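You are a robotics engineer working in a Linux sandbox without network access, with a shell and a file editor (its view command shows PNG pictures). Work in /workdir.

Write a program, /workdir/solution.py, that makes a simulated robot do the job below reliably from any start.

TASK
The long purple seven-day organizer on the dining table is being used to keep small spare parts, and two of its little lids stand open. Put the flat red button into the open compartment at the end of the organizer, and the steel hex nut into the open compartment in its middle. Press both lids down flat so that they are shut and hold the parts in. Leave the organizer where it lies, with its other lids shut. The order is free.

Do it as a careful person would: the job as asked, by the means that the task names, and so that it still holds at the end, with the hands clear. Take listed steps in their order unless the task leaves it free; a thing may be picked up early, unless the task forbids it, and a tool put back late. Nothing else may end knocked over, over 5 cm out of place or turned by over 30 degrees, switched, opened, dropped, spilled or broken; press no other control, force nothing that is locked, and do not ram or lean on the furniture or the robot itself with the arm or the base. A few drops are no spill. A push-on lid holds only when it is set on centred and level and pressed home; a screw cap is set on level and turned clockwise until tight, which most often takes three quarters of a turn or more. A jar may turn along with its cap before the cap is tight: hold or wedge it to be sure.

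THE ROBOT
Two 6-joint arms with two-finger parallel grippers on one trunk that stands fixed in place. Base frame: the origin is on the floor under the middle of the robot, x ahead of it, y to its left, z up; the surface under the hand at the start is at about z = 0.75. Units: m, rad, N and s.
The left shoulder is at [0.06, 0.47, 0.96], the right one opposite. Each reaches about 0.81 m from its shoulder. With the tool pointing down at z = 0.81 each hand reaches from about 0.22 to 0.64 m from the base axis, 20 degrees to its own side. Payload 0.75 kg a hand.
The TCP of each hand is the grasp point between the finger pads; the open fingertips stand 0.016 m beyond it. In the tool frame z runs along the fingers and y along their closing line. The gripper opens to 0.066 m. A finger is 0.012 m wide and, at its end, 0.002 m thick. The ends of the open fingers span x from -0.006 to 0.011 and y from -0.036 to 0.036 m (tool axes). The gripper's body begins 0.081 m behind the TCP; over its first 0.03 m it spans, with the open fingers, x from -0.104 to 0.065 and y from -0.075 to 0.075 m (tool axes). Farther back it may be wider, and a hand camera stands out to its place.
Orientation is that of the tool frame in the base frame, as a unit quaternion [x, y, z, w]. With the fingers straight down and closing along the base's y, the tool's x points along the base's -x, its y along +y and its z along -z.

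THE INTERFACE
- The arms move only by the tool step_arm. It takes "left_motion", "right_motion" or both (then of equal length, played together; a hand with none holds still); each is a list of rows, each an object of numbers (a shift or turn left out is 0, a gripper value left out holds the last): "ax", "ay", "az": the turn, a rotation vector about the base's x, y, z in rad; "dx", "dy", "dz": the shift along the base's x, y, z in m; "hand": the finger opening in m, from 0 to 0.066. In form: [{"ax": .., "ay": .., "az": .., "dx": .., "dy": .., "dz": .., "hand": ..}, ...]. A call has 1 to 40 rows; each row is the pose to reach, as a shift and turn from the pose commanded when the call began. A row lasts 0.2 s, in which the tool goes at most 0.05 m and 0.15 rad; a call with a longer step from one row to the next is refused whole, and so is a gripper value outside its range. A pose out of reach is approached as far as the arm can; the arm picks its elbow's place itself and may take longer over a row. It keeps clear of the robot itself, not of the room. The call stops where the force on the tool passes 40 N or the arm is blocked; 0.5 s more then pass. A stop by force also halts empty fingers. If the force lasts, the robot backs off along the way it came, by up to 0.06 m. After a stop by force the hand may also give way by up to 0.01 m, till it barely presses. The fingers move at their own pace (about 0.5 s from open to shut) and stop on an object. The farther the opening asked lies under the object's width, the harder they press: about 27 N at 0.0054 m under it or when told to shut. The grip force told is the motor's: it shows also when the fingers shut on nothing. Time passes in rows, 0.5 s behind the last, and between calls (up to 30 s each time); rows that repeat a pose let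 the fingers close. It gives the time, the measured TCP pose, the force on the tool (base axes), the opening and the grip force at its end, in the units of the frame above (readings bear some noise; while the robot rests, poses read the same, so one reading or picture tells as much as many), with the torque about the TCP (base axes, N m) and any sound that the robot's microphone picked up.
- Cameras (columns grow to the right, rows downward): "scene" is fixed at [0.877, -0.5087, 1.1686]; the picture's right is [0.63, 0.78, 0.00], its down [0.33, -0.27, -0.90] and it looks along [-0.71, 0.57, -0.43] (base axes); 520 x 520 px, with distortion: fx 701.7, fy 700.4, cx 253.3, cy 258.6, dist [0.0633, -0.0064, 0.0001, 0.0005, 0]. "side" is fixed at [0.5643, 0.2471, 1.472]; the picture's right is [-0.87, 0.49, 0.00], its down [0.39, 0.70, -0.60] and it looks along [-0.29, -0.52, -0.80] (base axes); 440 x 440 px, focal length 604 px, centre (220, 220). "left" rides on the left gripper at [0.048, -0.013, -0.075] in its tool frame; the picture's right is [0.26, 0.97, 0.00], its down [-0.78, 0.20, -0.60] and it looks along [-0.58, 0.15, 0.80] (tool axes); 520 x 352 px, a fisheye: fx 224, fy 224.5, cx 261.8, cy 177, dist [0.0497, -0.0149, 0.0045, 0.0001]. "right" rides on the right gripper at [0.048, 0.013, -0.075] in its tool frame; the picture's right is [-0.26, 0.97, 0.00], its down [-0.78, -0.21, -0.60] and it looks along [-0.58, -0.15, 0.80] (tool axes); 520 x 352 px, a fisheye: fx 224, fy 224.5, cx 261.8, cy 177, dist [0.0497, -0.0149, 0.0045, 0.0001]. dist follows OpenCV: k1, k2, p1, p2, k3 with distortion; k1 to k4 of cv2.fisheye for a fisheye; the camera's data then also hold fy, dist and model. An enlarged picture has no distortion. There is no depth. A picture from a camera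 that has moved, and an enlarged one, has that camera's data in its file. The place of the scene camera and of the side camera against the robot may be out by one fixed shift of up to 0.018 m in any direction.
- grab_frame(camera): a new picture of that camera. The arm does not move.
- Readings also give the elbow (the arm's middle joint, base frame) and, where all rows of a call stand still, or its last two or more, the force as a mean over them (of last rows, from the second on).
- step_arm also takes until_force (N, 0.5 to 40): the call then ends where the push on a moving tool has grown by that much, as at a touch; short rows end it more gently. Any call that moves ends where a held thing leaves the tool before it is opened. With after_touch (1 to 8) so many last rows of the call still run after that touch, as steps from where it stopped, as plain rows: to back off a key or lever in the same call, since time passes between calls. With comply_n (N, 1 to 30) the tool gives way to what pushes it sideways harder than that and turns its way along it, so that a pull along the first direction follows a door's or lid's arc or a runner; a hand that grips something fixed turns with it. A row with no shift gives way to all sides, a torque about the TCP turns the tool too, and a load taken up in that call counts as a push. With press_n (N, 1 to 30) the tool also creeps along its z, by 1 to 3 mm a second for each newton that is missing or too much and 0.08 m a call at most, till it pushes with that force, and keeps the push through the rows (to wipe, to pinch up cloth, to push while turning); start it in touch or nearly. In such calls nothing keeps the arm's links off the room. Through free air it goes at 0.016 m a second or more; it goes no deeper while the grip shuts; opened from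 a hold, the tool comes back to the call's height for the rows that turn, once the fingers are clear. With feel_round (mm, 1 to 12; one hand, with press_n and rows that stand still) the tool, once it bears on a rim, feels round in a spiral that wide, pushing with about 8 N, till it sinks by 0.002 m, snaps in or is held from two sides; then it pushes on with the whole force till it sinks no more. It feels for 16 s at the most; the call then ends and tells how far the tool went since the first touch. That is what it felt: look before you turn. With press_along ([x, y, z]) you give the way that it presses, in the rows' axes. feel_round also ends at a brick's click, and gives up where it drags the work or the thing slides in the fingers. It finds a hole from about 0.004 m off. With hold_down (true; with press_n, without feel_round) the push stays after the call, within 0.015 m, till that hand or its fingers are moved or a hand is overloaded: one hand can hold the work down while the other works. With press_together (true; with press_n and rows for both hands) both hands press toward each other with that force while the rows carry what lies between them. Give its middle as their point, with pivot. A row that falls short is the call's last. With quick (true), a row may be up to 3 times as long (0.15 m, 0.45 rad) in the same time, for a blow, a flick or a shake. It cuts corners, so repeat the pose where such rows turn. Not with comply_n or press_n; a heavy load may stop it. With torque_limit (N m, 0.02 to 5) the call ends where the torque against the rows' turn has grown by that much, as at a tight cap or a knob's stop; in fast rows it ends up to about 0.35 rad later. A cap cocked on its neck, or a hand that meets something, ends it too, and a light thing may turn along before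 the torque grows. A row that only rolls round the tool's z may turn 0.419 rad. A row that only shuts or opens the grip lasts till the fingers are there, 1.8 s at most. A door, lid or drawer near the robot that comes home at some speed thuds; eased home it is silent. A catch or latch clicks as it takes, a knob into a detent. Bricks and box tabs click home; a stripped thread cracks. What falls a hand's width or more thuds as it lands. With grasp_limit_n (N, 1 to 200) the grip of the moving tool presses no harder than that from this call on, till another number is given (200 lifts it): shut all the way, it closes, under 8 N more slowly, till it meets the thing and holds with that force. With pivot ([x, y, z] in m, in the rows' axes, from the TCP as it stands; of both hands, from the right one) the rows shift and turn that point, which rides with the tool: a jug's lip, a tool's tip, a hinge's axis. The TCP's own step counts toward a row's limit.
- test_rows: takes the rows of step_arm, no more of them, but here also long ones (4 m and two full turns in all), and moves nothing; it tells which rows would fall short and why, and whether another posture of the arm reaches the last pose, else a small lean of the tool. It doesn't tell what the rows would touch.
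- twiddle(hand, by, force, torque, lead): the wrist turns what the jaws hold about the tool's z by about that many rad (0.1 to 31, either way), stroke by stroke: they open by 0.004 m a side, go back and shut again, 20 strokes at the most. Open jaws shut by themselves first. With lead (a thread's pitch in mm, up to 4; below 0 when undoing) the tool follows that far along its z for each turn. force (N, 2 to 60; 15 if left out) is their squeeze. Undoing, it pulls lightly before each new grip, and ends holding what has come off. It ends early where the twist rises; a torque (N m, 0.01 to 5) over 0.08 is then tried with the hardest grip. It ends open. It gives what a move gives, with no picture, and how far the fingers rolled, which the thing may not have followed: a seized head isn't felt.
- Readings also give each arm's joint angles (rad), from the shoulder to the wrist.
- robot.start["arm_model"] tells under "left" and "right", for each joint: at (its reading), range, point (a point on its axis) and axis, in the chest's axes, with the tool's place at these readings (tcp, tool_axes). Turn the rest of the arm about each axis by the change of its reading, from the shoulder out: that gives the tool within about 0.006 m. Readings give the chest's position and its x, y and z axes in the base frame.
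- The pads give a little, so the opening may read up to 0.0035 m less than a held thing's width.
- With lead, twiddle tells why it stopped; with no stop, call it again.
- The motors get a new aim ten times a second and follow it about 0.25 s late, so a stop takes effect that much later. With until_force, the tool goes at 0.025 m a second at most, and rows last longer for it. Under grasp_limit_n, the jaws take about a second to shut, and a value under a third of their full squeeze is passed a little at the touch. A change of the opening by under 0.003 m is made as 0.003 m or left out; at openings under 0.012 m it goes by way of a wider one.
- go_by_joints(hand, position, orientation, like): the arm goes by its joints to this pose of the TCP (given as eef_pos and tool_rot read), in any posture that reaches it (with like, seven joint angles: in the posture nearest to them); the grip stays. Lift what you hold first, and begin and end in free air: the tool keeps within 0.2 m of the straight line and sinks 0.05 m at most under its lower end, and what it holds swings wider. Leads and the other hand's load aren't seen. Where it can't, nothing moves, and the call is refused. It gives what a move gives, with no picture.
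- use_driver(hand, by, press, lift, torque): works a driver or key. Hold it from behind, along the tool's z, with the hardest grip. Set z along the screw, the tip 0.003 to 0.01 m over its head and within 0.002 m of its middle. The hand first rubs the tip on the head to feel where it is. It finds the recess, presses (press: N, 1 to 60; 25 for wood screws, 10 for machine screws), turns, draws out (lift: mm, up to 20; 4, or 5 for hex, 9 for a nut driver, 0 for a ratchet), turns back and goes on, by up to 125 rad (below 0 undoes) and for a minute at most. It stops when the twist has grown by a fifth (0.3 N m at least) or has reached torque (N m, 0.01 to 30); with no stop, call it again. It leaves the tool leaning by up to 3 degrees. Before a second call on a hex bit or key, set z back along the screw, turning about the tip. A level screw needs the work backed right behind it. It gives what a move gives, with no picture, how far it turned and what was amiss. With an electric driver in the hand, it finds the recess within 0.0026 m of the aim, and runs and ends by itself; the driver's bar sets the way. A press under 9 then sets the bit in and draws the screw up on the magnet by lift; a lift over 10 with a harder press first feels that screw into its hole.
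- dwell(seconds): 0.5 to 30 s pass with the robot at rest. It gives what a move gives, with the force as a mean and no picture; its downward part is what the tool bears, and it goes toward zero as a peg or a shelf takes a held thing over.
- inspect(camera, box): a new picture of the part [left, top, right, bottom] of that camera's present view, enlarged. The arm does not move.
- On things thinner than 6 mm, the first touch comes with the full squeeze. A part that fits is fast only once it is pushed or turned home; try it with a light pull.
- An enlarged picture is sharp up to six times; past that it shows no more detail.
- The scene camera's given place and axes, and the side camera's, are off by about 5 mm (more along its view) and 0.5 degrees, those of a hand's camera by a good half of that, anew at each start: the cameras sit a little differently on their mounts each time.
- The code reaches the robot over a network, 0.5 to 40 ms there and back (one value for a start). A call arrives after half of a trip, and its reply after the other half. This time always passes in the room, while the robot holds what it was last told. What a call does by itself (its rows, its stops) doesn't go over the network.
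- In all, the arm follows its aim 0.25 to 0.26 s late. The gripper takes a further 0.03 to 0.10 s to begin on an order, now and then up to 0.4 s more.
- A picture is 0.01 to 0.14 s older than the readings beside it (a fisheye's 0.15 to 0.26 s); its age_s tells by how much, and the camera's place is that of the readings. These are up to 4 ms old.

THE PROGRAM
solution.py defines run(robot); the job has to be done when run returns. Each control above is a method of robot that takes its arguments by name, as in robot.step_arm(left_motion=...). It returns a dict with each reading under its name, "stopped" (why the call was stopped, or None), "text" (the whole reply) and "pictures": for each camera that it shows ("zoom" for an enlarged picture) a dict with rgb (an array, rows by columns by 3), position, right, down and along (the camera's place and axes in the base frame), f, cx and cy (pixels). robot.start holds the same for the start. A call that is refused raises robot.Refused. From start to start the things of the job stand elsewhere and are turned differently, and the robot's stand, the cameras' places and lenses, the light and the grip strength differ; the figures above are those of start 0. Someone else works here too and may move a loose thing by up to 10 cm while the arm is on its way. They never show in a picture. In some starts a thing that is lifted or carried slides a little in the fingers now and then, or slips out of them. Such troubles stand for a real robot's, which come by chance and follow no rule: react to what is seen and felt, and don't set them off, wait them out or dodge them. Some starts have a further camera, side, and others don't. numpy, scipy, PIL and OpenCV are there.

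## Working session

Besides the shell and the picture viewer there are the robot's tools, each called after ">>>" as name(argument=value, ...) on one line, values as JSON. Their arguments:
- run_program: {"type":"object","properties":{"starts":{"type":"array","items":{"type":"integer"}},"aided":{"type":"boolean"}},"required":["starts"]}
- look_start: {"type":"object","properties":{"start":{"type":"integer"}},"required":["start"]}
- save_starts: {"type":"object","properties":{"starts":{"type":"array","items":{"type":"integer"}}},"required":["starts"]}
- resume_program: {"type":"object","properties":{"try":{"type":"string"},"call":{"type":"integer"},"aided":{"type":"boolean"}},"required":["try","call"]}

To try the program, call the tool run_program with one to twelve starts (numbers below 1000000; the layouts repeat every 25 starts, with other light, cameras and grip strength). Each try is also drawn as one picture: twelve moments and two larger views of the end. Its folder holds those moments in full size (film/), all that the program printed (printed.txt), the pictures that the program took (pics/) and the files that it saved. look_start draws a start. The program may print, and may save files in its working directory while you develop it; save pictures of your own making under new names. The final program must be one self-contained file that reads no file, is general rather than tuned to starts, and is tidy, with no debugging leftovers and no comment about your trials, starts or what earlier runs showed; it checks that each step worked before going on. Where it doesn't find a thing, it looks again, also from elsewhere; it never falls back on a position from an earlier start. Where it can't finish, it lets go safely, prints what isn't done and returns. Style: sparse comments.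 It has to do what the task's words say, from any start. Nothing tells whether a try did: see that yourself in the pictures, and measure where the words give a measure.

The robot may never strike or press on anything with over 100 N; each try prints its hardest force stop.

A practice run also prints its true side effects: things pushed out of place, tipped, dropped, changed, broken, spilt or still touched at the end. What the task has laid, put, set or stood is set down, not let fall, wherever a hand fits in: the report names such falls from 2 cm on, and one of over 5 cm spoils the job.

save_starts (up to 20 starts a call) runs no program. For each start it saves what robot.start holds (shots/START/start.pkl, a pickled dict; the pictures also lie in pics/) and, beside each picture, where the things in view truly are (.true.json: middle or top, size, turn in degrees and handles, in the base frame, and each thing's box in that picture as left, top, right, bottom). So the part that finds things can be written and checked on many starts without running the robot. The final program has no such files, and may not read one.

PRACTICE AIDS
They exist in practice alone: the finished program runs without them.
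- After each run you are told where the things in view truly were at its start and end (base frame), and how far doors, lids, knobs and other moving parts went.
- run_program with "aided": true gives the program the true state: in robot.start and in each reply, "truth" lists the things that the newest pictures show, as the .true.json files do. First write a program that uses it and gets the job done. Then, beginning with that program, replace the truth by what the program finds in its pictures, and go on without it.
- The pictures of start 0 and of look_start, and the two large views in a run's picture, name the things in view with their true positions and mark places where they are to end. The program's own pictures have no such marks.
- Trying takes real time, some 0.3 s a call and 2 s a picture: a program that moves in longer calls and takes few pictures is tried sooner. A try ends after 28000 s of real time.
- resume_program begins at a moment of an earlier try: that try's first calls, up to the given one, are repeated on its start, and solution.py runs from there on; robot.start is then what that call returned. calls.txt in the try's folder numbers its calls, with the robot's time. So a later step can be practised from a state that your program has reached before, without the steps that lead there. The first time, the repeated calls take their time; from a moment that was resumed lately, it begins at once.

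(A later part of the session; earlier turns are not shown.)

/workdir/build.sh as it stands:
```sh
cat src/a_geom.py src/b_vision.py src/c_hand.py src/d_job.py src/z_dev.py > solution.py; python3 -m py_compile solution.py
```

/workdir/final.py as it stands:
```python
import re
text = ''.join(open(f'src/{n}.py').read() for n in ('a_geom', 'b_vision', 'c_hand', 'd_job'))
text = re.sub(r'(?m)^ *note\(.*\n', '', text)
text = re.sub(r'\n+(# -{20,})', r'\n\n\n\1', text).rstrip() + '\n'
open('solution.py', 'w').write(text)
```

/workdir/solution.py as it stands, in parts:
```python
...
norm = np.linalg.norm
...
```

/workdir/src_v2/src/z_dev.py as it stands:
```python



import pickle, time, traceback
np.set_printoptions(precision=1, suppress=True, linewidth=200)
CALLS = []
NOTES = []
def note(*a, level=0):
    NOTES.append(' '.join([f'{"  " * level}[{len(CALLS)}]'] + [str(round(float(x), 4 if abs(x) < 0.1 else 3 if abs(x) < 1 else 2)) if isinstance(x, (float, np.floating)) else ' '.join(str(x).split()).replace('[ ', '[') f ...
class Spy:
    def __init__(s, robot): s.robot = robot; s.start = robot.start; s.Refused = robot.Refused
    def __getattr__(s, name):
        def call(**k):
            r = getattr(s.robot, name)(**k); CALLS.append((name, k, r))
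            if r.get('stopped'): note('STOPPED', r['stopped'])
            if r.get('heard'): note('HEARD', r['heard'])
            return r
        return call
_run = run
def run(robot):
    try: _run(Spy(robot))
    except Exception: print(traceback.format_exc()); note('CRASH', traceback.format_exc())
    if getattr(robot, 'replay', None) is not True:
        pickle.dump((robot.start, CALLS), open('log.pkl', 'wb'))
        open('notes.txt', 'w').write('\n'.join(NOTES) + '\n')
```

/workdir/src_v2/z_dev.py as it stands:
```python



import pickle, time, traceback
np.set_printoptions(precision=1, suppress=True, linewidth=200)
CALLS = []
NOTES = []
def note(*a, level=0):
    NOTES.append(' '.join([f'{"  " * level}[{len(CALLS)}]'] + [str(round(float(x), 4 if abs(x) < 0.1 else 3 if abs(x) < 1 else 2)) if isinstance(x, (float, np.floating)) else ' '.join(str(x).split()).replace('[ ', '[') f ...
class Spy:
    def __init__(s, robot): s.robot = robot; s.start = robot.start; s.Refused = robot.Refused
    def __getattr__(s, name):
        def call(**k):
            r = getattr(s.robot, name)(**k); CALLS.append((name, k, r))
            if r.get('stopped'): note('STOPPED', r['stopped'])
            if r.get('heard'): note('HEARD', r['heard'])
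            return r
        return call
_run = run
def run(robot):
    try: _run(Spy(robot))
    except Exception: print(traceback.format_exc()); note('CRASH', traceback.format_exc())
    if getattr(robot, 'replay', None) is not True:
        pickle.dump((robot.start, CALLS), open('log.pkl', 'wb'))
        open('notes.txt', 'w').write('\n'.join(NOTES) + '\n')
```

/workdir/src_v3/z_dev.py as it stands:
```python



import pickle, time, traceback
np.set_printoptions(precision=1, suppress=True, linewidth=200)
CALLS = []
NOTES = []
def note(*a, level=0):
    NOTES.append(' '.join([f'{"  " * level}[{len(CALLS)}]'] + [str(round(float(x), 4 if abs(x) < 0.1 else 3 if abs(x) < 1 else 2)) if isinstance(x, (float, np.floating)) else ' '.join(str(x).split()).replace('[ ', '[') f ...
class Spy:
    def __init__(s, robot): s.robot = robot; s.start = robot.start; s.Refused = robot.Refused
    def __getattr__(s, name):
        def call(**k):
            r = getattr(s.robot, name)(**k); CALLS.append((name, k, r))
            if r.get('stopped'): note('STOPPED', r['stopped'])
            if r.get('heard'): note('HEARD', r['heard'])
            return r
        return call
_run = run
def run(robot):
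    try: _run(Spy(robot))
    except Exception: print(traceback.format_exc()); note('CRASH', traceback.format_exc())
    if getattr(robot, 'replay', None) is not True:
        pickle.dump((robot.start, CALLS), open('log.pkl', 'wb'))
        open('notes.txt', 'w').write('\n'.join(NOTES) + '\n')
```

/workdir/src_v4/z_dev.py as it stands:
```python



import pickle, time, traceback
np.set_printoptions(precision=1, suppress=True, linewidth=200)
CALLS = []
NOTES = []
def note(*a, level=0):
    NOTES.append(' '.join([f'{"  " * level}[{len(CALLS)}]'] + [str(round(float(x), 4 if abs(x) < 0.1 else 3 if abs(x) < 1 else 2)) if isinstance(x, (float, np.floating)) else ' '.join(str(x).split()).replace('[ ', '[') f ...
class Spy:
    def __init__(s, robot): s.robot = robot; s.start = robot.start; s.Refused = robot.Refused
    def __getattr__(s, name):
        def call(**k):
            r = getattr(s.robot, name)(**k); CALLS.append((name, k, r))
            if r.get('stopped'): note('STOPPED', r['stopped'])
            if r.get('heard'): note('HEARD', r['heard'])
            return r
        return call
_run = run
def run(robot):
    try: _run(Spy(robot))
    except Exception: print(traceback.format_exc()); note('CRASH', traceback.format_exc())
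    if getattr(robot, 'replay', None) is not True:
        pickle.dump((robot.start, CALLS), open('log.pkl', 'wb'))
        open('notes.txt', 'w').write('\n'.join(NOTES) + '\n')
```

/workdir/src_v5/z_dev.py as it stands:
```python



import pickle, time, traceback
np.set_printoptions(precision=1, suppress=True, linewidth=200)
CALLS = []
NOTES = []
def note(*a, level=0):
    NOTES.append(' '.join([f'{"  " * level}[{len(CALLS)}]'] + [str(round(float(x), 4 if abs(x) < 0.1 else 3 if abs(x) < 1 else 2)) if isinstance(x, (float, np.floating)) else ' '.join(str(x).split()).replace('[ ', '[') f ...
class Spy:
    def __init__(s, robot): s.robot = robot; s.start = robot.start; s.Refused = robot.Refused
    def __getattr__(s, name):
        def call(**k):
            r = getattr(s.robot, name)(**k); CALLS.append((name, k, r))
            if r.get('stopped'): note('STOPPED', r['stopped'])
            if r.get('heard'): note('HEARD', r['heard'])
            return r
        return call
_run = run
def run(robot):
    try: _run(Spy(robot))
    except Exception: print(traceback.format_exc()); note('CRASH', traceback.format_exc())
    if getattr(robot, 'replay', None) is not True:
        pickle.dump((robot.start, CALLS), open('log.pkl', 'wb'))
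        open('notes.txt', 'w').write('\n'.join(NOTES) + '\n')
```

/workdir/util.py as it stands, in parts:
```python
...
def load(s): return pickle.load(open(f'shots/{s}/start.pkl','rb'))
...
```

```bash
cd /workdir; sh build.sh; ls runs | sed 's/.*start//' | sort -n | uniq | tr '\n' ' '
```

```text
0 1 2 3 4 5 6 7 8 9 10 11 12 13 14 15 16 17 18 19 20 21 22 23 24 25 26 27 28 29 32 33 34 39 57 61 101 104 107 110 112 113 114 118 120 121 123 145 
```

>>> run_program(starts=[207,214,209,224,218,205,210,217,200,223])

```text
start 207: the program ran to its end; ended at 174 s after 162 calls; force stops 0; side effects: none; picture: runs/020_start207/film.png
truly, at the start (base frame, m): lost button middle [0.49, 0.097, 0.752], turned -64.0 degrees; sunday cell of the evening pill organizer top [0.56, 0.153, 0.752], turned -90.0 degrees; hex nut middle [0.479, -0.152, 0.755], turned 165.0 degrees; wednesday cell of the evening pill organizer top [0.56, 0.045, 0.752], turned -90.0 degrees; sunday lid of the evening pill organizer middle [0.595, 0.153, 0.802], turned to 110.0 degrees (shut 0.0, open 110.0); wednesday lid of the evening pill organizer middle [0.595, 0.045, 0.802], turned to 110.0 degrees (shut 0.0, open 110.0); monday lid of the evening pill organizer middle [0.555, 0.117, 0.776], turned to -0.0 degrees (shut 0.0, open 110.0); tuesday lid of the evening pill organizer middle [0.555, 0.081, 0.776], turned to -0.0 degrees (shut 0.0, open 110.0); evening pill organizer middle [0.56, 0.045, 0.762], turned -90.0 degrees; thursday lid of the evening pill organizer middle [0.555, 0.009, 0.776], turned to -0.0 degrees (shut 0.0, open 110.0); friday lid of the evening pill organizer middle [0.555, -0.027, 0.776], turned to -0.0 degrees (shut 0.0, open 110.0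); saturday lid of the evening pill organizer middle [0.555, -0.063, 0.776], turned to -0.0 degrees (shut 0.0, open 110.0); bunch of keys middle [0.67, 0.35, 0.753], turned -90.0 degrees; fork middle [0.55, -0.235, 0.752], turned 0.0 degrees
truly, at the end (base frame, m): lost button middle [0.557, 0.151, 0.755], turned -113.0 degrees; sunday cell of the evening pill organizer top [0.556, 0.152, 0.752], turned -90.0 degrees; hex nut middle [0.561, 0.042, 0.758], turned 122.0 degrees; wednesday cell of the evening pill organizer top [0.557, 0.044, 0.752], turned -90.0 degrees; sunday lid of the evening pill organizer middle [0.551, 0.152, 0.776], turned to -0.0 degrees (shut 0.0, open 110.0); wednesday lid of the evening pill organizer middle [0.552, 0.044, 0.776], turned to -0.0 degrees (shut 0.0, open 110.0); fork middle [0.55, -0.235, 0.752], turned 0.0 degrees; sausage middle [0.611, -0.434, 0.767]; monday lid of the evening pill organizer middle [0.551, 0.116, 0.776], turned to -0.0 degrees (shut 0.0, open 110.0); dinner plate middle [0.61, -0.435, 0.763], turned -90.0 degrees; tuesday lid of the evening pill organizer middle [0.551, 0.08, 0.776], turned to -0.0 degrees (shut 0.0, open 110.0); saturday lid of the evening pill organizer middle [0.552, -0.064, 0.776], turned to -0.0 degrees (shut 0.0, open 110.0); bunch of keys middle [0.67, 0.35, 0.753], turned -90.0 degrees; friday lid of the evening pill organizer middle [0.552, -0.028, 0.776], turned to -0.0 degrees (shut 0.0, open 110.0); evening pill organizer middle [0.557, 0.044, 0.762], turned -90.0 degrees
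truly, parts that move: sunday lid of the evening pill organizer turns from 0 (shut) to 110 (open) degrees: 110 at the start, -0 to 110 on the way, -0 at the end; wednesday lid of the evening pill organizer turns from 0 (shut) to 110 (open) degrees: 110 at the start, -0 to 110 on the way, -0 at the end; monday lid of the evening pill organizer turns from 0 (shut) to 110 (open) degrees: -0 at the start, -0 to -0 on the way, -0 at the end; tuesday lid of the evening pill organizer turns from 0 (shut) to 110 (open) degrees: -0 at the start, -0 to -0 on the way, -0 at the end; thursday lid of the evening pill organizer turns from 0 (shut) to 110 (open) degrees: -0 at the start, -0 to -0 on the way, -0 at the end; friday lid of the evening pill organizer turns from 0 (shut) to 110 (open) degrees: -0 at the start, -0 to -0 on the way, -0 at the end; saturday lid of the evening pill organizer turns from 0 (shut) to 110 (open) degrees: -0 at the start, -0 to -0 on the way, -0 at the end

start 214: the program ran to its end; ended at 131 s after 125 calls; force stops 0; side effects: none; picture: runs/020_start214/film.png
truly, at the start (base frame, m): lost button middle [0.44, 0.136, 0.752], turned 7.0 degrees; sunday cell of the evening pill organizer top [0.56, 0.155, 0.752], turned -90.0 degrees; hex nut middle [0.423, -0.12, 0.755], turned -98.0 degrees; wednesday cell of the evening pill organizer top [0.56, 0.047, 0.752], turned -90.0 degrees; sunday lid of the evening pill organizer middle [0.595, 0.155, 0.802], turned to 110.0 degrees (shut 0.0, open 110.0); wednesday lid of the evening pill organizer middle [0.595, 0.047, 0.802], turned to 110.0 degrees (shut 0.0, open 110.0); saturday lid of the evening pill organizer middle [0.555, -0.061, 0.776], turned to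 -0.0 degrees (shut 0.0, open 110.0); friday lid of the evening pill organizer middle [0.555, -0.025, 0.776], turned to -0.0 degrees (shut 0.0, open 110.0); thursday lid of the evening pill organizer middle [0.555, 0.011, 0.776], turned to -0.0 degrees (shut 0.0, open 110.0); fork middle [0.55, -0.233, 0.752], turned 0.0 degrees; monday lid of the evening pill organizer middle [0.555, 0.119, 0.776], turned to -0.0 degrees (shut 0.0, open 110.0); evening pill organizer middle [0.56, 0.047, 0.762], turned -90.0 degrees; tuesday lid of the evening pill organizer middle [0.555, 0.083, 0.776], turned to -0.0 degrees (shut 0.0, open 110.0); sausage middle [0.611, -0.432, 0.767]; dinner plate middle [0.61, -0.433, 0.763], turned -90.0 degrees; apple middle [0.753, 0.078, 0.788], turned -91.0 degrees
truly, at the end (base frame, m): lost button middle [0.552, 0.155, 0.755], turned -42.0 degrees; sunday cell of the evening pill organizer top [0.551, 0.156, 0.752], turned -89.0 degrees; hex nut middle [0.558, 0.047, 0.758], turned -113.0 degrees; wednesday cell of the evening pill organizer top [0.553, 0.048, 0.752], turned -89.0 degrees; sunday lid of the evening pill organizer middle [0.546, 0.156, 0.776], turned to -0.0 degrees (shut 0.0, open 110.0); wednesday lid of the evening pill organizer middle [0.548, 0.048, 0.776], turned to -0.0 degrees (shut 0.0, open 110.0); fork middle [0.55, -0.233, 0.752], turned 0.0 degrees; monday lid of the evening pill organizer middle [0.547, 0.12, 0.776], turned to -0.0 degrees (shut 0.0, open 110.0); sausage middle [0.611, -0.432, 0.767]; dinner plate middle [0.61, -0.433, 0.763], turned -90.0 degrees; tuesday lid of the evening pill organizer middle [0.548, 0.084, 0.776], turned to -0.0 degrees (shut 0.0, open 110.0); saturday lid of the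 evening pill organizer middle [0.55, -0.06, 0.776], turned to -0.0 degrees (shut 0.0, open 110.0); evening pill organizer middle [0.553, 0.048, 0.762], turned -89.0 degrees; thursday lid of the evening pill organizer middle [0.549, 0.012, 0.776], turned to -0.0 degrees (shut 0.0, open 110.0); friday lid of the evening pill organizer middle [0.549, -0.024, 0.776], turned to -0.0 degrees (shut 0.0, open 110.0)
truly, parts that move: sunday lid of the evening pill organizer turns from 0 (shut) to 110 (open) degrees: 110 at the start, -0 to 110 on the way, -0 at the end; wednesday lid of the evening pill organizer turns from 0 (shut) to 110 (open) degrees: 110 at the start, -0 to 110 on the way, -0 at the end; saturday lid of the evening pill organizer turns from 0 (shut) to 110 (open) degrees: -0 at the start, -0 to -0 on the way, -0 at the end; friday lid of the evening pill organizer turns from 0 (shut) to 110 (open) degrees: -0 at the start, -0 to -0 on the way, -0 at the end; thursday lid of the evening pill organizer turns from 0 (shut) to 110 (open) degrees: -0 at the start, -0 to -0 on the way, -0 at the end; monday lid of the evening pill organizer turns from 0 (shut) to 110 (open) degrees: -0 at the start, -0 to -0 on the way, -0 at the end; tuesday lid of the evening pill organizer turns from 0 (shut) to 110 (open) degrees: -0 at the start, -0 to -0 on the way, -0 at the end

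start 209: the program ran to its end; ended at 126 s after 119 calls; force stops 0; side effects: none; picture: runs/020_start209/film.png
truly, at the start (base frame, m): lost button middle [0.407, -0.043, 0.752], turned -170.0 degrees; sunday cell of the evening pill organizer top [0.51, -0.016, 0.752], turned -90.0 degrees; hex nut middle [0.412, -0.287, 0.755], turned 68.0 degrees; wednesday cell of the evening pill organizer top [0.51, -0.124, 0.752], turned -90.0 degrees; sunday lid of the evening pill organizer middle [0.545, -0.016, 0.802], turned to 110.0 degrees (shut 0.0, open 110.0); wednesday lid of the evening pill organizer middle [0.545, -0.124, 0.802], turned to 110.0 degrees (shut 0.0, open 110.0); monday lid of the evening pill organizer middle [0.505, -0.052, 0.776], turned to -0.0 degrees (shut 0.0, open 110.0); tuesday lid of the evening pill organizer middle [0.505, -0.088, 0.776], turned to -0.0 degrees (shut 0.0, open 110.0); saturday lid of the evening pill organizer middle [0.505, -0.232, 0.776], turned to -0.0 degrees (shut 0.0, open 110.0); friday lid of the evening pill organizer middle [0.505, -0.196, 0.776], turned to -0.0 degrees (shut 0.0, open 110.0); thursday lid of the evening pill organizer middle [0.505, -0.16, 0.776], turned to -0.0 degrees (shut 0.0, open 110.0); evening pill organizer middle [0.51, -0.124, 0.762], turned -90.0 degrees; bunch of keys middle [0.62, 0.25, 0.753], turned -90.0 degrees; fork middle [0.5, -0.404, 0.752], turned 0.0 degrees
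truly, at the end (base frame, m): lost button middle [0.507, -0.02, 0.755], turned -130.0 degrees; sunday cell of the evening pill organizer top [0.503, -0.02, 0.752], turned -89.0 degrees; hex nut middle [0.506, -0.127, 0.758], turned 122.0 degrees; wednesday cell of the evening pill organizer top [0.505, -0.128, 0.752], turned -89.0 degrees; sunday lid of the evening pill organizer middle [0.498, -0.02, 0.776], turned to -0.0 degrees (shut 0.0, open 110.0); wednesday lid of the evening pill organizer middle [0.5, -0.128, 0.776], turned to -0.0 degrees (shut 0.0, open 110.0); saturday lid of the evening pill organizer middle [0.502, -0.236, 0.776], turned to -0.0 degrees (shut 0.0, open 110.0); friday lid of the evening pill organizer middle [0.501, -0.2, 0.776], turned to -0.0 degrees (shut 0.0, open 110.0); fork middle [0.5, -0.404, 0.752], turned 0.0 degrees; thursday lid of the evening pill organizer middle [0.501, -0.164, 0.776], turned to -0.0 degrees (shut 0.0, open 110.0); evening pill organizer middle [0.505, -0.128, 0.762], turned -89.0 degrees; tuesday lid of the evening pill organizer middle [0.499, -0.092, 0.776], turned to -0.0 degrees (shut 0.0, open 110.0); monday lid of the evening pill organizer middle [0.499, -0.056, 0.776], turned to -0.0 degrees (shut 0.0, open 110.0); bunch of keys middle [0.62, 0.25, 0.753], turned -90.0 degrees; dinner plate middle [0.56, -0.604, 0.763], turned -90.0 degrees
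truly, parts that move: sunday lid of the evening pill organizer turns from 0 (shut) to 110 (open) degrees: 110 at the start, -0 to 110 on the way, -0 at the end; wednesday lid of the evening pill organizer turns from 0 (shut) to 110 (open) degrees: 110 at the start, -0 to 110 on the way, -0 at the end; monday lid of the evening pill organizer turns from 0 (shut) to 110 (open) degrees: -0 at the start, -0 to -0 on the way, -0 at the end; tuesday lid of the evening pill organizer turns from 0 (shut) to 110 (open) degrees: -0 at the start, -0 to -0 on the way, -0 at the end; saturday lid of the evening pill organizer turns from 0 (shut) to 110 (open) degrees: -0 at the start, -0 to -0 on the way, -0 at the end; friday lid of the evening pill organizer turns from 0 (shut) to 110 (open) degrees: -0 at the start, -0 to -0 on the way, -0 at the end; thursday lid of the evening pill organizer turns from 0 (shut) to 110 (open) degrees: -0 at the start, -0 to -0 on the way, -0 at the end

start 224: the program ran to its end; ended at 133 s after 121 calls; force stops 0; side effects: none; picture: runs/020_start224/film.png
truly, at the start (base frame, m): lost button middle [0.382, -0.065, 0.752], turned 15.0 degrees; sunday cell of the evening pill organizer top [0.51, -0.021, 0.752], turned -90.0 degrees; hex nut middle [0.43, -0.255, 0.755], turned -24.0 degrees; wednesday cell of the evening pill organizer top [0.51, -0.129, 0.752], turned -90.0 degrees; sunday lid of the evening pill organizer middle [0.545, -0.021, 0.802], turned to 110.0 degrees (shut 0.0, open 110.0); wednesday lid of the evening pill organizer middle [0.545, -0.129, 0.802], turned to 110.0 degrees (shut 0.0, open 110.0); saturday lid of the evening pill organizer middle [0.505, -0.237, 0.776], turned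 to -0.0 degrees (shut 0.0, open 110.0); monday lid of the evening pill organizer middle [0.505, -0.057, 0.776], turned to -0.0 degrees (shut 0.0, open 110.0); friday lid of the evening pill organizer middle [0.505, -0.201, 0.776], turned to -0.0 degrees (shut 0.0, open 110.0); tuesday lid of the evening pill organizer middle [0.505, -0.093, 0.776], turned to -0.0 degrees (shut 0.0, open 110.0); fork middle [0.5, -0.409, 0.752], turned 0.0 degrees; thursday lid of the evening pill organizer middle [0.505, -0.165, 0.776], turned to -0.0 degrees (shut 0.0, open 110.0); evening pill organizer middle [0.51, -0.129, 0.762], turned -90.0 degrees; apple middle [0.703, -0.122, 0.788], turned -91.0 degrees; bunch of keys middle [0.62, 0.25, 0.753], turned -90.0 degrees; sausage middle [0.561, -0.607, 0.767]
truly, at the end (base frame, m): lost button middle [0.51, -0.021, 0.755], turned 56.0 degrees; sunday cell of the evening pill organizer top [0.505, -0.022, 0.752], turned -90.0 degrees; hex nut middle [0.508, -0.129, 0.758], turned 60.0 degrees; wednesday cell of the evening pill organizer top [0.506, -0.13, 0.752], turned -90.0 degrees; sunday lid of the evening pill organizer middle [0.5, -0.022, 0.776], turned to -0.0 degrees (shut 0.0, open 110.0); wednesday lid of the evening pill organizer middle [0.501, -0.13, 0.776], turned to -0.0 degrees (shut 0.0, open 110.0); saturday lid of the evening pill organizer middle [0.502, -0.238, 0.776], turned to -0.0 degrees (shut 0.0, open 110.0); friday lid of the evening pill organizer middle [0.502, -0.202, 0.776], turned to -0.0 degrees (shut 0.0, open 110.0); fork middle [0.5, -0.409, 0.752], turned 0.0 degrees; thursday lid of the evening pill organizer middle [0.502, -0.166, 0.776], turned to -0.0 degrees (shut 0.0, open 110.0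); evening pill organizer middle [0.506, -0.13, 0.762], turned -90.0 degrees; tuesday lid of the evening pill organizer middle [0.501, -0.094, 0.776], turned to -0.0 degrees (shut 0.0, open 110.0); monday lid of the evening pill organizer middle [0.501, -0.058, 0.776], turned to -0.0 degrees (shut 0.0, open 110.0); bunch of keys middle [0.62, 0.25, 0.753], turned -90.0 degrees; dinner plate middle [0.56, -0.609, 0.763], turned -90.0 degrees
truly, parts that move: sunday lid of the evening pill organizer turns from 0 (shut) to 110 (open) degrees: 110 at the start, -0 to 110 on the way, -0 at the end; wednesday lid of the evening pill organizer turns from 0 (shut) to 110 (open) degrees: 110 at the start, -0 to 110 on the way, -0 at the end; saturday lid of the evening pill organizer turns from 0 (shut) to 110 (open) degrees: -0 at the start, -0 to -0 on the way, -0 at the end; monday lid of the evening pill organizer turns from 0 (shut) to 110 (open) degrees: -0 at the start, -0 to -0 on the way, -0 at the end; friday lid of the evening pill organizer turns from 0 (shut) to 110 (open) degrees: -0 at the start, -0 to -0 on the way, -0 at the end; tuesday lid of the evening pill organizer turns from 0 (shut) to 110 (open) degrees: -0 at the start, -0 to -0 on the way, -0 at the end; thursday lid of the evening pill organizer turns from 0 (shut) to 110 (open) degrees: -0 at the start, -0 to -0 on the way, -0 at the end
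A step failed: the hex nut is not where it was seen

start 218: the program ran to its end; ended at 129 s after 123 calls; force stops 0; side effects: none; picture: runs/020_start218/film.png
truly, at the start (base frame, m): lost button middle [0.335, -0.061, 0.752], turned 108.0 degrees; sunday cell of the evening pill organizer top [0.46, -0.068, 0.752], turned -90.0 degrees; hex nut middle [0.432, -0.335, 0.755], turned 139.0 degrees; wednesday cell of the evening pill organizer top [0.46, -0.176, 0.752], turned -90.0 degrees; sunday lid of the evening pill organizer middle [0.495, -0.068, 0.802], turned to 110.0 degrees (shut 0.0, open 110.0); wednesday lid of the evening pill organizer middle [0.495, -0.176, 0.802], turned to 110.0 degrees (shut 0.0, open 110.0); saturday lid of the evening pill organizer middle [0.455, -0.284, 0.776], turned to -0.0 degrees (shut 0.0, open 110.0); fork middle [0.45, -0.456, 0.752], turned 0.0 degrees; friday lid of the evening pill organizer middle [0.455, -0.248, 0.776], turned to -0.0 degrees (shut 0.0, open 110.0); monday lid of the evening pill organizer middle [0.455, -0.104, 0.776], turned to -0.0 degrees (shut 0.0, open 110.0); thursday lid of the evening pill organizer middle [0.455, -0.212, 0.776], turned to -0.0 degrees (shut 0.0, open 110.0); tuesday lid of the evening pill organizer middle [0.455, -0.14, 0.776], turned to -0.0 degrees (shut 0.0, open 110.0); evening pill organizer middle [0.46, -0.176, 0.762], turned -90.0 degrees; sausage middle [0.511, -0.654, 0.767]; dinner plate middle [0.51, -0.656, 0.763], turned -90.0 degrees; bunch of keys middle [0.57, 0.25, 0.753], turned -90.0 degrees
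truly, at the end (base frame, m): lost button middle [0.461, -0.067, 0.755], turned 138.0 degrees; sunday cell of the evening pill organizer top [0.459, -0.069, 0.752], turned -90.0 degrees; hex nut middle [0.46, -0.177, 0.758], turned -180.0 degrees; wednesday cell of the evening pill organizer top [0.459, -0.177, 0.752], turned -90.0 degrees; sunday lid of the evening pill organizer middle [0.454, -0.069, 0.776], turned to -0.0 degrees (shut 0.0, open 110.0); wednesday lid of the evening pill organizer middle [0.454, -0.177, 0.776], turned to -0.0 degrees (shut 0.0, open 110.0); saturday lid of the evening pill organizer middle [0.454, -0.285, 0.776], turned to -0.0 degrees (shut 0.0, open 110.0); friday lid of the evening pill organizer middle [0.454, -0.249, 0.776], turned to -0.0 degrees (shut 0.0, open 110.0); thursday lid of the evening pill organizer middle [0.454, -0.213, 0.776], turned to -0.0 degrees (shut 0.0, open 110.0); fork middle [0.45, -0.456, 0.752], turned 0.0 degrees; evening pill organizer middle [0.459, -0.177, 0.762], turned -90.0 degrees; tuesday lid of the evening pill organizer middle [0.454, -0.141, 0.776], turned to -0.0 degrees (shut 0.0, open 110.0); monday lid of the evening pill organizer middle [0.454, -0.105, 0.776], turned to -0.0 degrees (shut 0.0, open 110.0); bunch of keys middle [0.57, 0.25, 0.753], turned -90.0 degrees; sausage middle [0.511, -0.654, 0.767]; dinner plate middle [0.51, -0.656, 0.763], turned -90.0 degrees
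truly, parts that move: sunday lid of the evening pill organizer turns from 0 (shut) to 110 (open) degrees: 110 at the start, -0 to 110 on the way, -0 at the end; wednesday lid of the evening pill organizer turns from 0 (shut) to 110 (open) degrees: 110 at the start, -0 to 110 on the way, -0 at the end; saturday lid of the evening pill organizer turns from 0 (shut) to 110 (open) degrees: -0 at the start, -0 to -0 on the way, -0 at the end; friday lid of the evening pill organizer turns from 0 (shut) to 110 (open) degrees: -0 at the start, -0 to -0 on the way, -0 at the end; monday lid of the evening pill organizer turns from 0 (shut) to 110 (open) degrees: -0 at the start, -0 to -0 on the way, -0 at the end; thursday lid of the evening pill organizer turns from 0 (shut) to 110 (open) degrees: -0 at the start, -0 to -0 on the way, -0 at the end; tuesday lid of the evening pill organizer turns from 0 (shut) to 110 (open) degrees: -0 at the start, -0 to -0 on the way, -0 at the end

start 205: the program ran to its end; ended at 135 s after 120 calls; force stops 0; side effects: none; picture: runs/020_start205/film.png
truly, at the start (base frame, m): lost button middle [0.427, 0.075, 0.752], turned -83.0 degrees; sunday cell of the evening pill organizer top [0.46, 0.005, 0.752], turned -90.0 degrees; hex nut middle [0.399, -0.164, 0.755], turned 44.0 degrees; wednesday cell of the evening pill organizer top [0.46, -0.103, 0.752], turned -90.0 degrees; sunday lid of the evening pill organizer middle [0.495, 0.005, 0.802], turned to 110.0 degrees (shut 0.0, open 110.0); wednesday lid of the evening pill organizer middle [0.495, -0.103, 0.802], turned to 110.0 degrees (shut 0.0, open 110.0); saturday lid of the evening pill organizer middle [0.455, -0.211, 0.776], turned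 to -0.0 degrees (shut 0.0, open 110.0); friday lid of the evening pill organizer middle [0.455, -0.175, 0.776], turned to -0.0 degrees (shut 0.0, open 110.0); thursday lid of the evening pill organizer middle [0.455, -0.139, 0.776], turned to -0.0 degrees (shut 0.0, open 110.0); monday lid of the evening pill organizer middle [0.455, -0.031, 0.776], turned to -0.0 degrees (shut 0.0, open 110.0); tuesday lid of the evening pill organizer middle [0.455, -0.067, 0.776], turned to -0.0 degrees (shut 0.0, open 110.0); evening pill organizer middle [0.46, -0.103, 0.762], turned -90.0 degrees; fork middle [0.45, -0.383, 0.752], turned 0.0 degrees; bunch of keys middle [0.57, 0.2, 0.753], turned -90.0 degrees; apple middle [0.653, -0.172, 0.788], turned -91.0 degrees; fruit bowl middle [0.7, -0.2, 0.788], turned -90.0 degrees
truly, at the end (base frame, m): lost button middle [0.46, 0.004, 0.755], turned -121.0 degrees; sunday cell of the evening pill organizer top [0.457, 0.006, 0.752], turned -90.0 degrees; hex nut middle [0.459, -0.1, 0.758], turned 120.0 degrees; wednesday cell of the evening pill organizer top [0.458, -0.102, 0.752], turned -90.0 degrees; sunday lid of the evening pill organizer middle [0.452, 0.006, 0.776], turned to -0.0 degrees (shut 0.0, open 110.0); wednesday lid of the evening pill organizer middle [0.453, -0.102, 0.776], turned to -0.0 degrees (shut 0.0, open 110.0); saturday lid of the evening pill organizer middle [0.453, -0.21, 0.776], turned to -0.0 degrees (shut 0.0, open 110.0); fork middle [0.45, -0.383, 0.752], turned 0.0 degrees; friday lid of the evening pill organizer middle [0.453, -0.174, 0.776], turned to -0.0 degrees (shut 0.0, open 110.0); thursday lid of the evening pill organizer middle [0.453, -0.138, 0.776], turned to -0.0 degrees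 (shut 0.0, open 110.0); evening pill organizer middle [0.458, -0.102, 0.762], turned -90.0 degrees; tuesday lid of the evening pill organizer middle [0.452, -0.066, 0.776], turned to -0.0 degrees (shut 0.0, open 110.0); bunch of keys middle [0.57, 0.2, 0.753], turned -90.0 degrees; monday lid of the evening pill organizer middle [0.452, -0.03, 0.776], turned to -0.0 degrees (shut 0.0, open 110.0); dinner plate middle [0.51, -0.583, 0.763], turned -90.0 degrees; apple middle [0.653, -0.172, 0.788], turned -91.0 degrees
truly, parts that move: sunday lid of the evening pill organizer turns from 0 (shut) to 110 (open) degrees: 110 at the start, -0 to 110 on the way, -0 at the end; wednesday lid of the evening pill organizer turns from 0 (shut) to 110 (open) degrees: 110 at the start, -0 to 110 on the way, -0 at the end; saturday lid of the evening pill organizer turns from 0 (shut) to 110 (open) degrees: -0 at the start, -0 to -0 on the way, -0 at the end; friday lid of the evening pill organizer turns from 0 (shut) to 110 (open) degrees: -0 at the start, -0 to -0 on the way, -0 at the end; thursday lid of the evening pill organizer turns from 0 (shut) to 110 (open) degrees: -0 at the start, -0 to -0 on the way, -0 at the end; monday lid of the evening pill organizer turns from 0 (shut) to 110 (open) degrees: -0 at the start, -0 to -0 on the way, -0 at the end; tuesday lid of the evening pill organizer turns from 0 (shut) to 110 (open) degrees: -0 at the start, -0 to -0 on the way, -0 at the end

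start 210: the program ran to its end; ended at 146 s after 124 calls; force stops 0; side effects: none; picture: runs/020_start210/film.png
truly, at the start (base frame, m): lost button middle [0.433, 0.041, 0.752], turned -112.0 degrees; sunday cell of the evening pill organizer top [0.51, 0.018, 0.752], turned -90.0 degrees; hex nut middle [0.484, -0.249, 0.755], turned -69.0 degrees; wednesday cell of the evening pill organizer top [0.51, -0.09, 0.752], turned -90.0 degrees; sunday lid of the evening pill organizer middle [0.545, 0.018, 0.802], turned to 110.0 degrees (shut 0.0, open 110.0); wednesday lid of the evening pill organizer middle [0.545, -0.09, 0.802], turned to 110.0 degrees (shut 0.0, open 110.0); monday lid of the evening pill organizer middle [0.505, -0.018, 0.776], turned to -0.0 degrees (shut 0.0, open 110.0); tuesday lid of the evening pill organizer middle [0.505, -0.054, 0.776], turned to -0.0 degrees (shut 0.0, open 110.0); saturday lid of the evening pill organizer middle [0.505, -0.198, 0.776], turned to -0.0 degrees (shut 0.0, open 110.0); friday lid of the evening pill organizer middle [0.505, -0.162, 0.776], turned to -0.0 degrees (shut 0.0, open 110.0); thursday lid of the evening pill organizer middle [0.505, -0.126, 0.776], turned to -0.0 degrees (shut 0.0, open 110.0); evening pill organizer middle [0.51, -0.09, 0.762], turned -90.0 degrees; fork middle [0.5, -0.37, 0.752], turned 0.0 degrees; bunch of keys middle [0.67, 0.25, 0.753], turned -90.0 degrees
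truly, at the end (base frame, m): lost button middle [0.511, 0.016, 0.755], turned -151.0 degrees; sunday cell of the evening pill organizer top [0.508, 0.019, 0.752], turned -90.0 degrees; hex nut middle [0.511, -0.088, 0.758], turned -60.0 degrees; wednesday cell of the evening pill organizer top [0.508, -0.089, 0.752], turned -90.0 degrees; sunday lid of the evening pill organizer middle [0.503, 0.019, 0.776], turned to -0.0 degrees (shut 0.0, open 110.0); wednesday lid of the evening pill organizer middle [0.503, -0.089, 0.776], turned to -0.0 degrees (shut 0.0, open 110.0); fork middle [0.5, -0.37, 0.752], turned 0.0 degrees; saturday lid of the evening pill organizer middle [0.504, -0.197, 0.776], turned to -0.0 degrees (shut 0.0, open 110.0); friday lid of the evening pill organizer middle [0.504, -0.161, 0.776], turned to -0.0 degrees (shut 0.0, open 110.0); thursday lid of the evening pill organizer middle [0.503, -0.125, 0.776], turned to -0.0 degrees (shut 0.0, open 110.0); evening pill organizer middle [0.508, -0.089, 0.762], turned -90.0 degrees; tuesday lid of the evening pill organizer middle [0.503, -0.053, 0.776], turned to -0.0 degrees (shut 0.0, open 110.0); dinner plate middle [0.56, -0.57, 0.763], turned -90.0 degrees; monday lid of the evening pill organizer middle [0.503, -0.017, 0.776], turned to -0.0 degrees (shut 0.0, open 110.0); bunch of keys middle [0.67, 0.25, 0.753], turned -90.0 degrees
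truly, parts that move: sunday lid of the evening pill organizer turns from 0 (shut) to 110 (open) degrees: 110 at the start, -0 to 110 on the way, -0 at the end; wednesday lid of the evening pill organizer turns from 0 (shut) to 110 (open) degrees: 110 at the start, -0 to 110 on the way, -0 at the end; monday lid of the evening pill organizer turns from 0 (shut) to 110 (open) degrees: -0 at the start, -0 to -0 on the way, -0 at the end; tuesday lid of the evening pill organizer turns from 0 (shut) to 110 (open) degrees: -0 at the start, -0 to -0 on the way, -0 at the end; saturday lid of the evening pill organizer turns from 0 (shut) to 110 (open) degrees: -0 at the start, -0 to -0 on the way, -0 at the end; friday lid of the evening pill organizer turns from 0 (shut) to 110 (open) degrees: -0 at the start, -0 to -0 on the way, -0 at the end; thursday lid of the evening pill organizer turns from 0 (shut) to 110 (open) degrees: -0 at the start, -0 to -0 on the way, -0 at the end

start 217: the program ran to its end; ended at 133 s after 122 calls; force stops 0; side effects: none; picture: runs/020_start217/film.png
truly, at the start (base frame, m): lost button middle [0.439, 0.045, 0.752], turned 40.0 degrees; sunday cell of the evening pill organizer top [0.51, -0.023, 0.752], turned -90.0 degrees; hex nut middle [0.453, -0.212, 0.755], turned 85.0 degrees; wednesday cell of the evening pill organizer top [0.51, -0.131, 0.752], turned -90.0 degrees; sunday lid of the evening pill organizer middle [0.545, -0.023, 0.802], turned to 110.0 degrees (shut 0.0, open 110.0); wednesday lid of the evening pill organizer middle [0.545, -0.131, 0.802], turned to 110.0 degrees (shut 0.0, open 110.0); saturday lid of the evening pill organizer middle [0.505, -0.239, 0.776], turned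 to -0.0 degrees (shut 0.0, open 110.0); friday lid of the evening pill organizer middle [0.505, -0.203, 0.776], turned to -0.0 degrees (shut 0.0, open 110.0); fork middle [0.5, -0.411, 0.752], turned 0.0 degrees; thursday lid of the evening pill organizer middle [0.505, -0.167, 0.776], turned to -0.0 degrees (shut 0.0, open 110.0); evening pill organizer middle [0.51, -0.131, 0.762], turned -90.0 degrees; tuesday lid of the evening pill organizer middle [0.505, -0.095, 0.776], turned to -0.0 degrees (shut 0.0, open 110.0); monday lid of the evening pill organizer middle [0.505, -0.059, 0.776], turned to -0.0 degrees (shut 0.0, open 110.0); sausage middle [0.561, -0.609, 0.767]; dinner plate middle [0.56, -0.611, 0.763], turned -90.0 degrees; apple middle [0.76, -0.19, 0.782], turned -78.0 degrees
truly, at the end (base frame, m): lost button middle [0.508, -0.026, 0.755], turned 81.0 degrees; sunday cell of the evening pill organizer top [0.505, -0.026, 0.752], turned -90.0 degrees; hex nut middle [0.507, -0.135, 0.758], turned -179.0 degrees; wednesday cell of the evening pill organizer top [0.505, -0.134, 0.752], turned -90.0 degrees; sunday lid of the evening pill organizer middle [0.5, -0.026, 0.776], turned to -0.0 degrees (shut 0.0, open 110.0); wednesday lid of the evening pill organizer middle [0.5, -0.134, 0.776], turned to -0.0 degrees (shut 0.0, open 110.0); saturday lid of the evening pill organizer middle [0.501, -0.242, 0.776], turned to -0.0 degrees (shut 0.0, open 110.0); friday lid of the evening pill organizer middle [0.501, -0.206, 0.776], turned to -0.0 degrees (shut 0.0, open 110.0); fork middle [0.5, -0.411, 0.752], turned 0.0 degrees; thursday lid of the evening pill organizer middle [0.501, -0.17, 0.776], turned to -0.0 degrees (shut 0.0, open 110.0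); evening pill organizer middle [0.505, -0.134, 0.762], turned -90.0 degrees; tuesday lid of the evening pill organizer middle [0.5, -0.098, 0.776], turned to -0.0 degrees (shut 0.0, open 110.0); monday lid of the evening pill organizer middle [0.5, -0.062, 0.776], turned to -0.0 degrees (shut 0.0, open 110.0); bunch of keys middle [0.62, 0.25, 0.753], turned -90.0 degrees; sausage middle [0.561, -0.609, 0.767]; dinner plate middle [0.56, -0.611, 0.763], turned -90.0 degrees
truly, parts that move: sunday lid of the evening pill organizer turns from 0 (shut) to 110 (open) degrees: 110 at the start, -0 to 110 on the way, -0 at the end; wednesday lid of the evening pill organizer turns from 0 (shut) to 110 (open) degrees: 110 at the start, -0 to 110 on the way, -0 at the end; saturday lid of the evening pill organizer turns from 0 (shut) to 110 (open) degrees: -0 at the start, -0 to -0 on the way, -0 at the end; friday lid of the evening pill organizer turns from 0 (shut) to 110 (open) degrees: -0 at the start, -0 to -0 on the way, -0 at the end; thursday lid of the evening pill organizer turns from 0 (shut) to 110 (open) degrees: -0 at the start, -0 to -0 on the way, -0 at the end; tuesday lid of the evening pill organizer turns from 0 (shut) to 110 (open) degrees: -0 at the start, -0 to -0 on the way, -0 at the end; monday lid of the evening pill organizer turns from 0 (shut) to 110 (open) degrees: -0 at the start, -0 to -0 on the way, -0 at the end

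start 200: the program ran to its end; ended at 130 s after 124 calls; force stops 0; side effects: none; picture: runs/020_start200/film.png
truly, at the start (base frame, m): lost button middle [0.388, -0.019, 0.752], turned -87.0 degrees; sunday cell of the evening pill organizer top [0.51, -0.047, 0.752], turned -90.0 degrees; hex nut middle [0.375, -0.257, 0.755], turned 26.0 degrees; wednesday cell of the evening pill organizer top [0.51, -0.155, 0.752], turned -90.0 degrees; sunday lid of the evening pill organizer middle [0.545, -0.047, 0.802], turned to 110.0 degrees (shut 0.0, open 110.0); wednesday lid of the evening pill organizer middle [0.545, -0.155, 0.802], turned to 110.0 degrees (shut 0.0, open 110.0); monday lid of the evening pill organizer middle [0.505, -0.083, 0.776], turned to -0.0 degrees (shut 0.0, open 110.0); tuesday lid of the evening pill organizer middle [0.505, -0.119, 0.776], turned to -0.0 degrees (shut 0.0, open 110.0); evening pill organizer middle [0.51, -0.155, 0.762], turned -90.0 degrees; thursday lid of the evening pill organizer middle [0.505, -0.191, 0.776], turned to -0.0 degrees (shut 0.0, open 110.0); friday lid of the evening pill organizer middle [0.505, -0.227, 0.776], turned to -0.0 degrees (shut 0.0, open 110.0); saturday lid of the evening pill organizer middle [0.505, -0.263, 0.776], turned to -0.0 degrees (shut 0.0, open 110.0); bunch of keys middle [0.62, 0.25, 0.753], turned -90.0 degrees; apple middle [0.703, -0.122, 0.788], turned -91.0 degrees
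truly, at the end (base frame, m): lost button middle [0.505, -0.049, 0.755], turned -42.0 degrees; sunday cell of the evening pill organizer top [0.503, -0.049, 0.752], turned -89.0 degrees; hex nut middle [0.507, -0.157, 0.758], turned 59.0 degrees; wednesday cell of the evening pill organizer top [0.505, -0.157, 0.752], turned -89.0 degrees; sunday lid of the evening pill organizer middle [0.498, -0.049, 0.776], turned to -0.0 degrees (shut 0.0, open 110.0); wednesday lid of the evening pill organizer middle [0.5, -0.157, 0.776], turned to -0.0 degrees (shut 0.0, open 110.0); saturday lid of the evening pill organizer middle [0.503, -0.265, 0.776], turned to -0.0 degrees (shut 0.0, open 110.0); friday lid of the evening pill organizer middle [0.502, -0.229, 0.776], turned to -0.0 degrees (shut 0.0, open 110.0); thursday lid of the evening pill organizer middle [0.501, -0.193, 0.776], turned to -0.0 degrees (shut 0.0, open 110.0); fork middle [0.5, -0.435, 0.752], turned 0.0 degrees; evening pill organizer middle [0.505, -0.157, 0.762], turned -89.0 degrees; tuesday lid of the evening pill organizer middle [0.499, -0.121, 0.776], turned to -0.0 degrees (shut 0.0, open 110.0); monday lid of the evening pill organizer middle [0.498, -0.085, 0.776], turned to -0.0 degrees (shut 0.0, open 110.0); bunch of keys middle [0.62, 0.25, 0.753], turned -90.0 degrees
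truly, parts that move: sunday lid of the evening pill organizer turns from 0 (shut) to 110 (open) degrees: 110 at the start, -0 to 110 on the way, -0 at the end; wednesday lid of the evening pill organizer turns from 0 (shut) to 110 (open) degrees: 110 at the start, -0 to 110 on the way, -0 at the end; monday lid of the evening pill organizer turns from 0 (shut) to 110 (open) degrees: -0 at the start, -0 to -0 on the way, -0 at the end; tuesday lid of the evening pill organizer turns from 0 (shut) to 110 (open) degrees: -0 at the start, -0 to -0 on the way, -0 at the end; thursday lid of the evening pill organizer turns from 0 (shut) to 110 (open) degrees: -0 at the start, -0 to -0 on the way, -0 at the end; friday lid of the evening pill organizer turns from 0 (shut) to 110 (open) degrees: -0 at the start, -0 to -0 on the way, -0 at the end; saturday lid of the evening pill organizer turns from 0 (shut) to 110 (open) degrees: -0 at the start, -0 to -0 on the way, -0 at the end

start 223: the program ran to its end; ended at 154 s after 136 calls; force stops 0; side effects: none; picture: runs/020_start223/film.png
truly, at the start (base frame, m): lost button middle [0.484, 0.118, 0.752], turned 10.0 degrees; sunday cell of the evening pill organizer top [0.51, 0.038, 0.752], turned -90.0 degrees; hex nut middle [0.373, -0.16, 0.755], turned -179.0 degrees; wednesday cell of the evening pill organizer top [0.51, -0.07, 0.752], turned -90.0 degrees; sunday lid of the evening pill organizer middle [0.545, 0.038, 0.802], turned to 110.0 degrees (shut 0.0, open 110.0); wednesday lid of the evening pill organizer middle [0.545, -0.07, 0.802], turned to 110.0 degrees (shut 0.0, open 110.0); monday lid of the evening pill organizer middle [0.505, 0.002, 0.776], turned to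 -0.0 degrees (shut 0.0, open 110.0); tuesday lid of the evening pill organizer middle [0.505, -0.034, 0.776], turned to -0.0 degrees (shut 0.0, open 110.0); friday lid of the evening pill organizer middle [0.505, -0.142, 0.776], turned to -0.0 degrees (shut 0.0, open 110.0); thursday lid of the evening pill organizer middle [0.505, -0.106, 0.776], turned to -0.0 degrees (shut 0.0, open 110.0); saturday lid of the evening pill organizer middle [0.505, -0.178, 0.776], turned to -0.0 degrees (shut 0.0, open 110.0); evening pill organizer middle [0.51, -0.07, 0.762], turned -90.0 degrees; bunch of keys middle [0.62, 0.3, 0.753], turned -90.0 degrees; fork middle [0.5, -0.35, 0.752], turned 0.0 degrees; apple middle [0.703, -0.072, 0.788], turned -91.0 degrees
truly, at the end (base frame, m): lost button middle [0.512, 0.035, 0.755], turned -32.0 degrees; sunday cell of the evening pill organizer top [0.511, 0.038, 0.752], turned -91.0 degrees; hex nut middle [0.511, -0.069, 0.758], turned -118.0 degrees; wednesday cell of the evening pill organizer top [0.509, -0.07, 0.752], turned -91.0 degrees; sunday lid of the evening pill organizer middle [0.506, 0.038, 0.776], turned to -0.0 degrees (shut 0.0, open 110.0); wednesday lid of the evening pill organizer middle [0.504, -0.07, 0.776], turned to -0.0 degrees (shut 0.0, open 110.0); fork middle [0.5, -0.35, 0.752], turned 0.0 degrees; saturday lid of the evening pill organizer middle [0.502, -0.178, 0.776], turned to -0.0 degrees (shut 0.0, open 110.0); friday lid of the evening pill organizer middle [0.502, -0.142, 0.776], turned to -0.0 degrees (shut 0.0, open 110.0); thursday lid of the evening pill organizer middle [0.503, -0.106, 0.776], turned to -0.0 degrees (shut 0.0, open 110.0); bunch of keys middle [0.62, 0.3, 0.753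], turned -90.0 degrees; evening pill organizer middle [0.509, -0.07, 0.762], turned -91.0 degrees; dinner plate middle [0.56, -0.55, 0.763], turned -90.0 degrees; tuesday lid of the evening pill organizer middle [0.504, -0.034, 0.776], turned to -0.0 degrees (shut 0.0, open 110.0); monday lid of the evening pill organizer middle [0.505, 0.002, 0.776], turned to -0.0 degrees (shut 0.0, open 110.0)
truly, parts that move: sunday lid of the evening pill organizer turns from 0 (shut) to 110 (open) degrees: 110 at the start, -0 to 110 on the way, -0 at the end; wednesday lid of the evening pill organizer turns from 0 (shut) to 110 (open) degrees: 110 at the start, -0 to 110 on the way, -0 at the end; monday lid of the evening pill organizer turns from 0 (shut) to 110 (open) degrees: -0 at the start, -0 to -0 on the way, -0 at the end; tuesday lid of the evening pill organizer turns from 0 (shut) to 110 (open) degrees: -0 at the start, -0 to -0 on the way, -0 at the end; friday lid of the evening pill organizer turns from 0 (shut) to 110 (open) degrees: -0 at the start, -0 to -0 on the way, -0 at the end; thursday lid of the evening pill organizer turns from 0 (shut) to 110 (open) degrees: -0 at the start, -0 to -0 on the way, -0 at the end; saturday lid of the evening pill organizer turns from 0 (shut) to 110 (open) degrees: -0 at the start, -0 to -0 on the way, -0 at the end
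A step failed: the red button is not where it was seen
```

```bash
cd /workdir; python3 - <<'E'
import pickle,numpy as np,glob
for f in sorted(glob.glob('runs/020*/log.pkl')):
    s,C=pickle.load(open(f,'rb')); R=[]
    for n,k,r in C:
        if n=='step_arm':
            side='left' if 'left_motion' in k else 'right'
            R.append((r[side+'_joint angles'][3],np.linalg.norm(r[side+'_contact_force']),r[side+'_eef_pos'][2]))
    R=np.array(R); i=np.argmax(R[:,1]); print(f.split('/')[1],f'max {R[i,1]:.1f} (elbow {R[i,0]:.2f}, z {R[i,2]:.3f}) minelbow {R[:,0].min():.2f}')
E
python3 final.py; python3 -m py_compile solution.py; grep -n "note(\|pickle\|open(\|truth" solution.py; cp solution.py final_v3.py; wc -l solution.py
```

```text
020_start200 max 26.9 (elbow 0.88, z 0.936) minelbow 0.81
020_start205 max 30.7 (elbow 0.91, z 0.934) minelbow 0.80
020_start207 max 33.2 (elbow 0.82, z 0.776) minelbow 0.78
020_start209 max 29.9 (elbow 0.89, z 0.793) minelbow 0.82
020_start210 max 33.6 (elbow 0.86, z 0.866) minelbow 0.79
020_start214 max 28.5 (elbow 0.87, z 0.871) minelbow 0.83
020_start217 max 26.4 (elbow 0.85, z 0.939) minelbow 0.81
020_start218 max 33.9 (elbow 0.89, z 0.867) minelbow 0.81
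020_start223 max 29.7 (elbow 0.89, z 0.940) minelbow 0.81
020_start224 max 25.9 (elbow 0.80, z 0.857) minelbow 0.80
1402 solution.py
```

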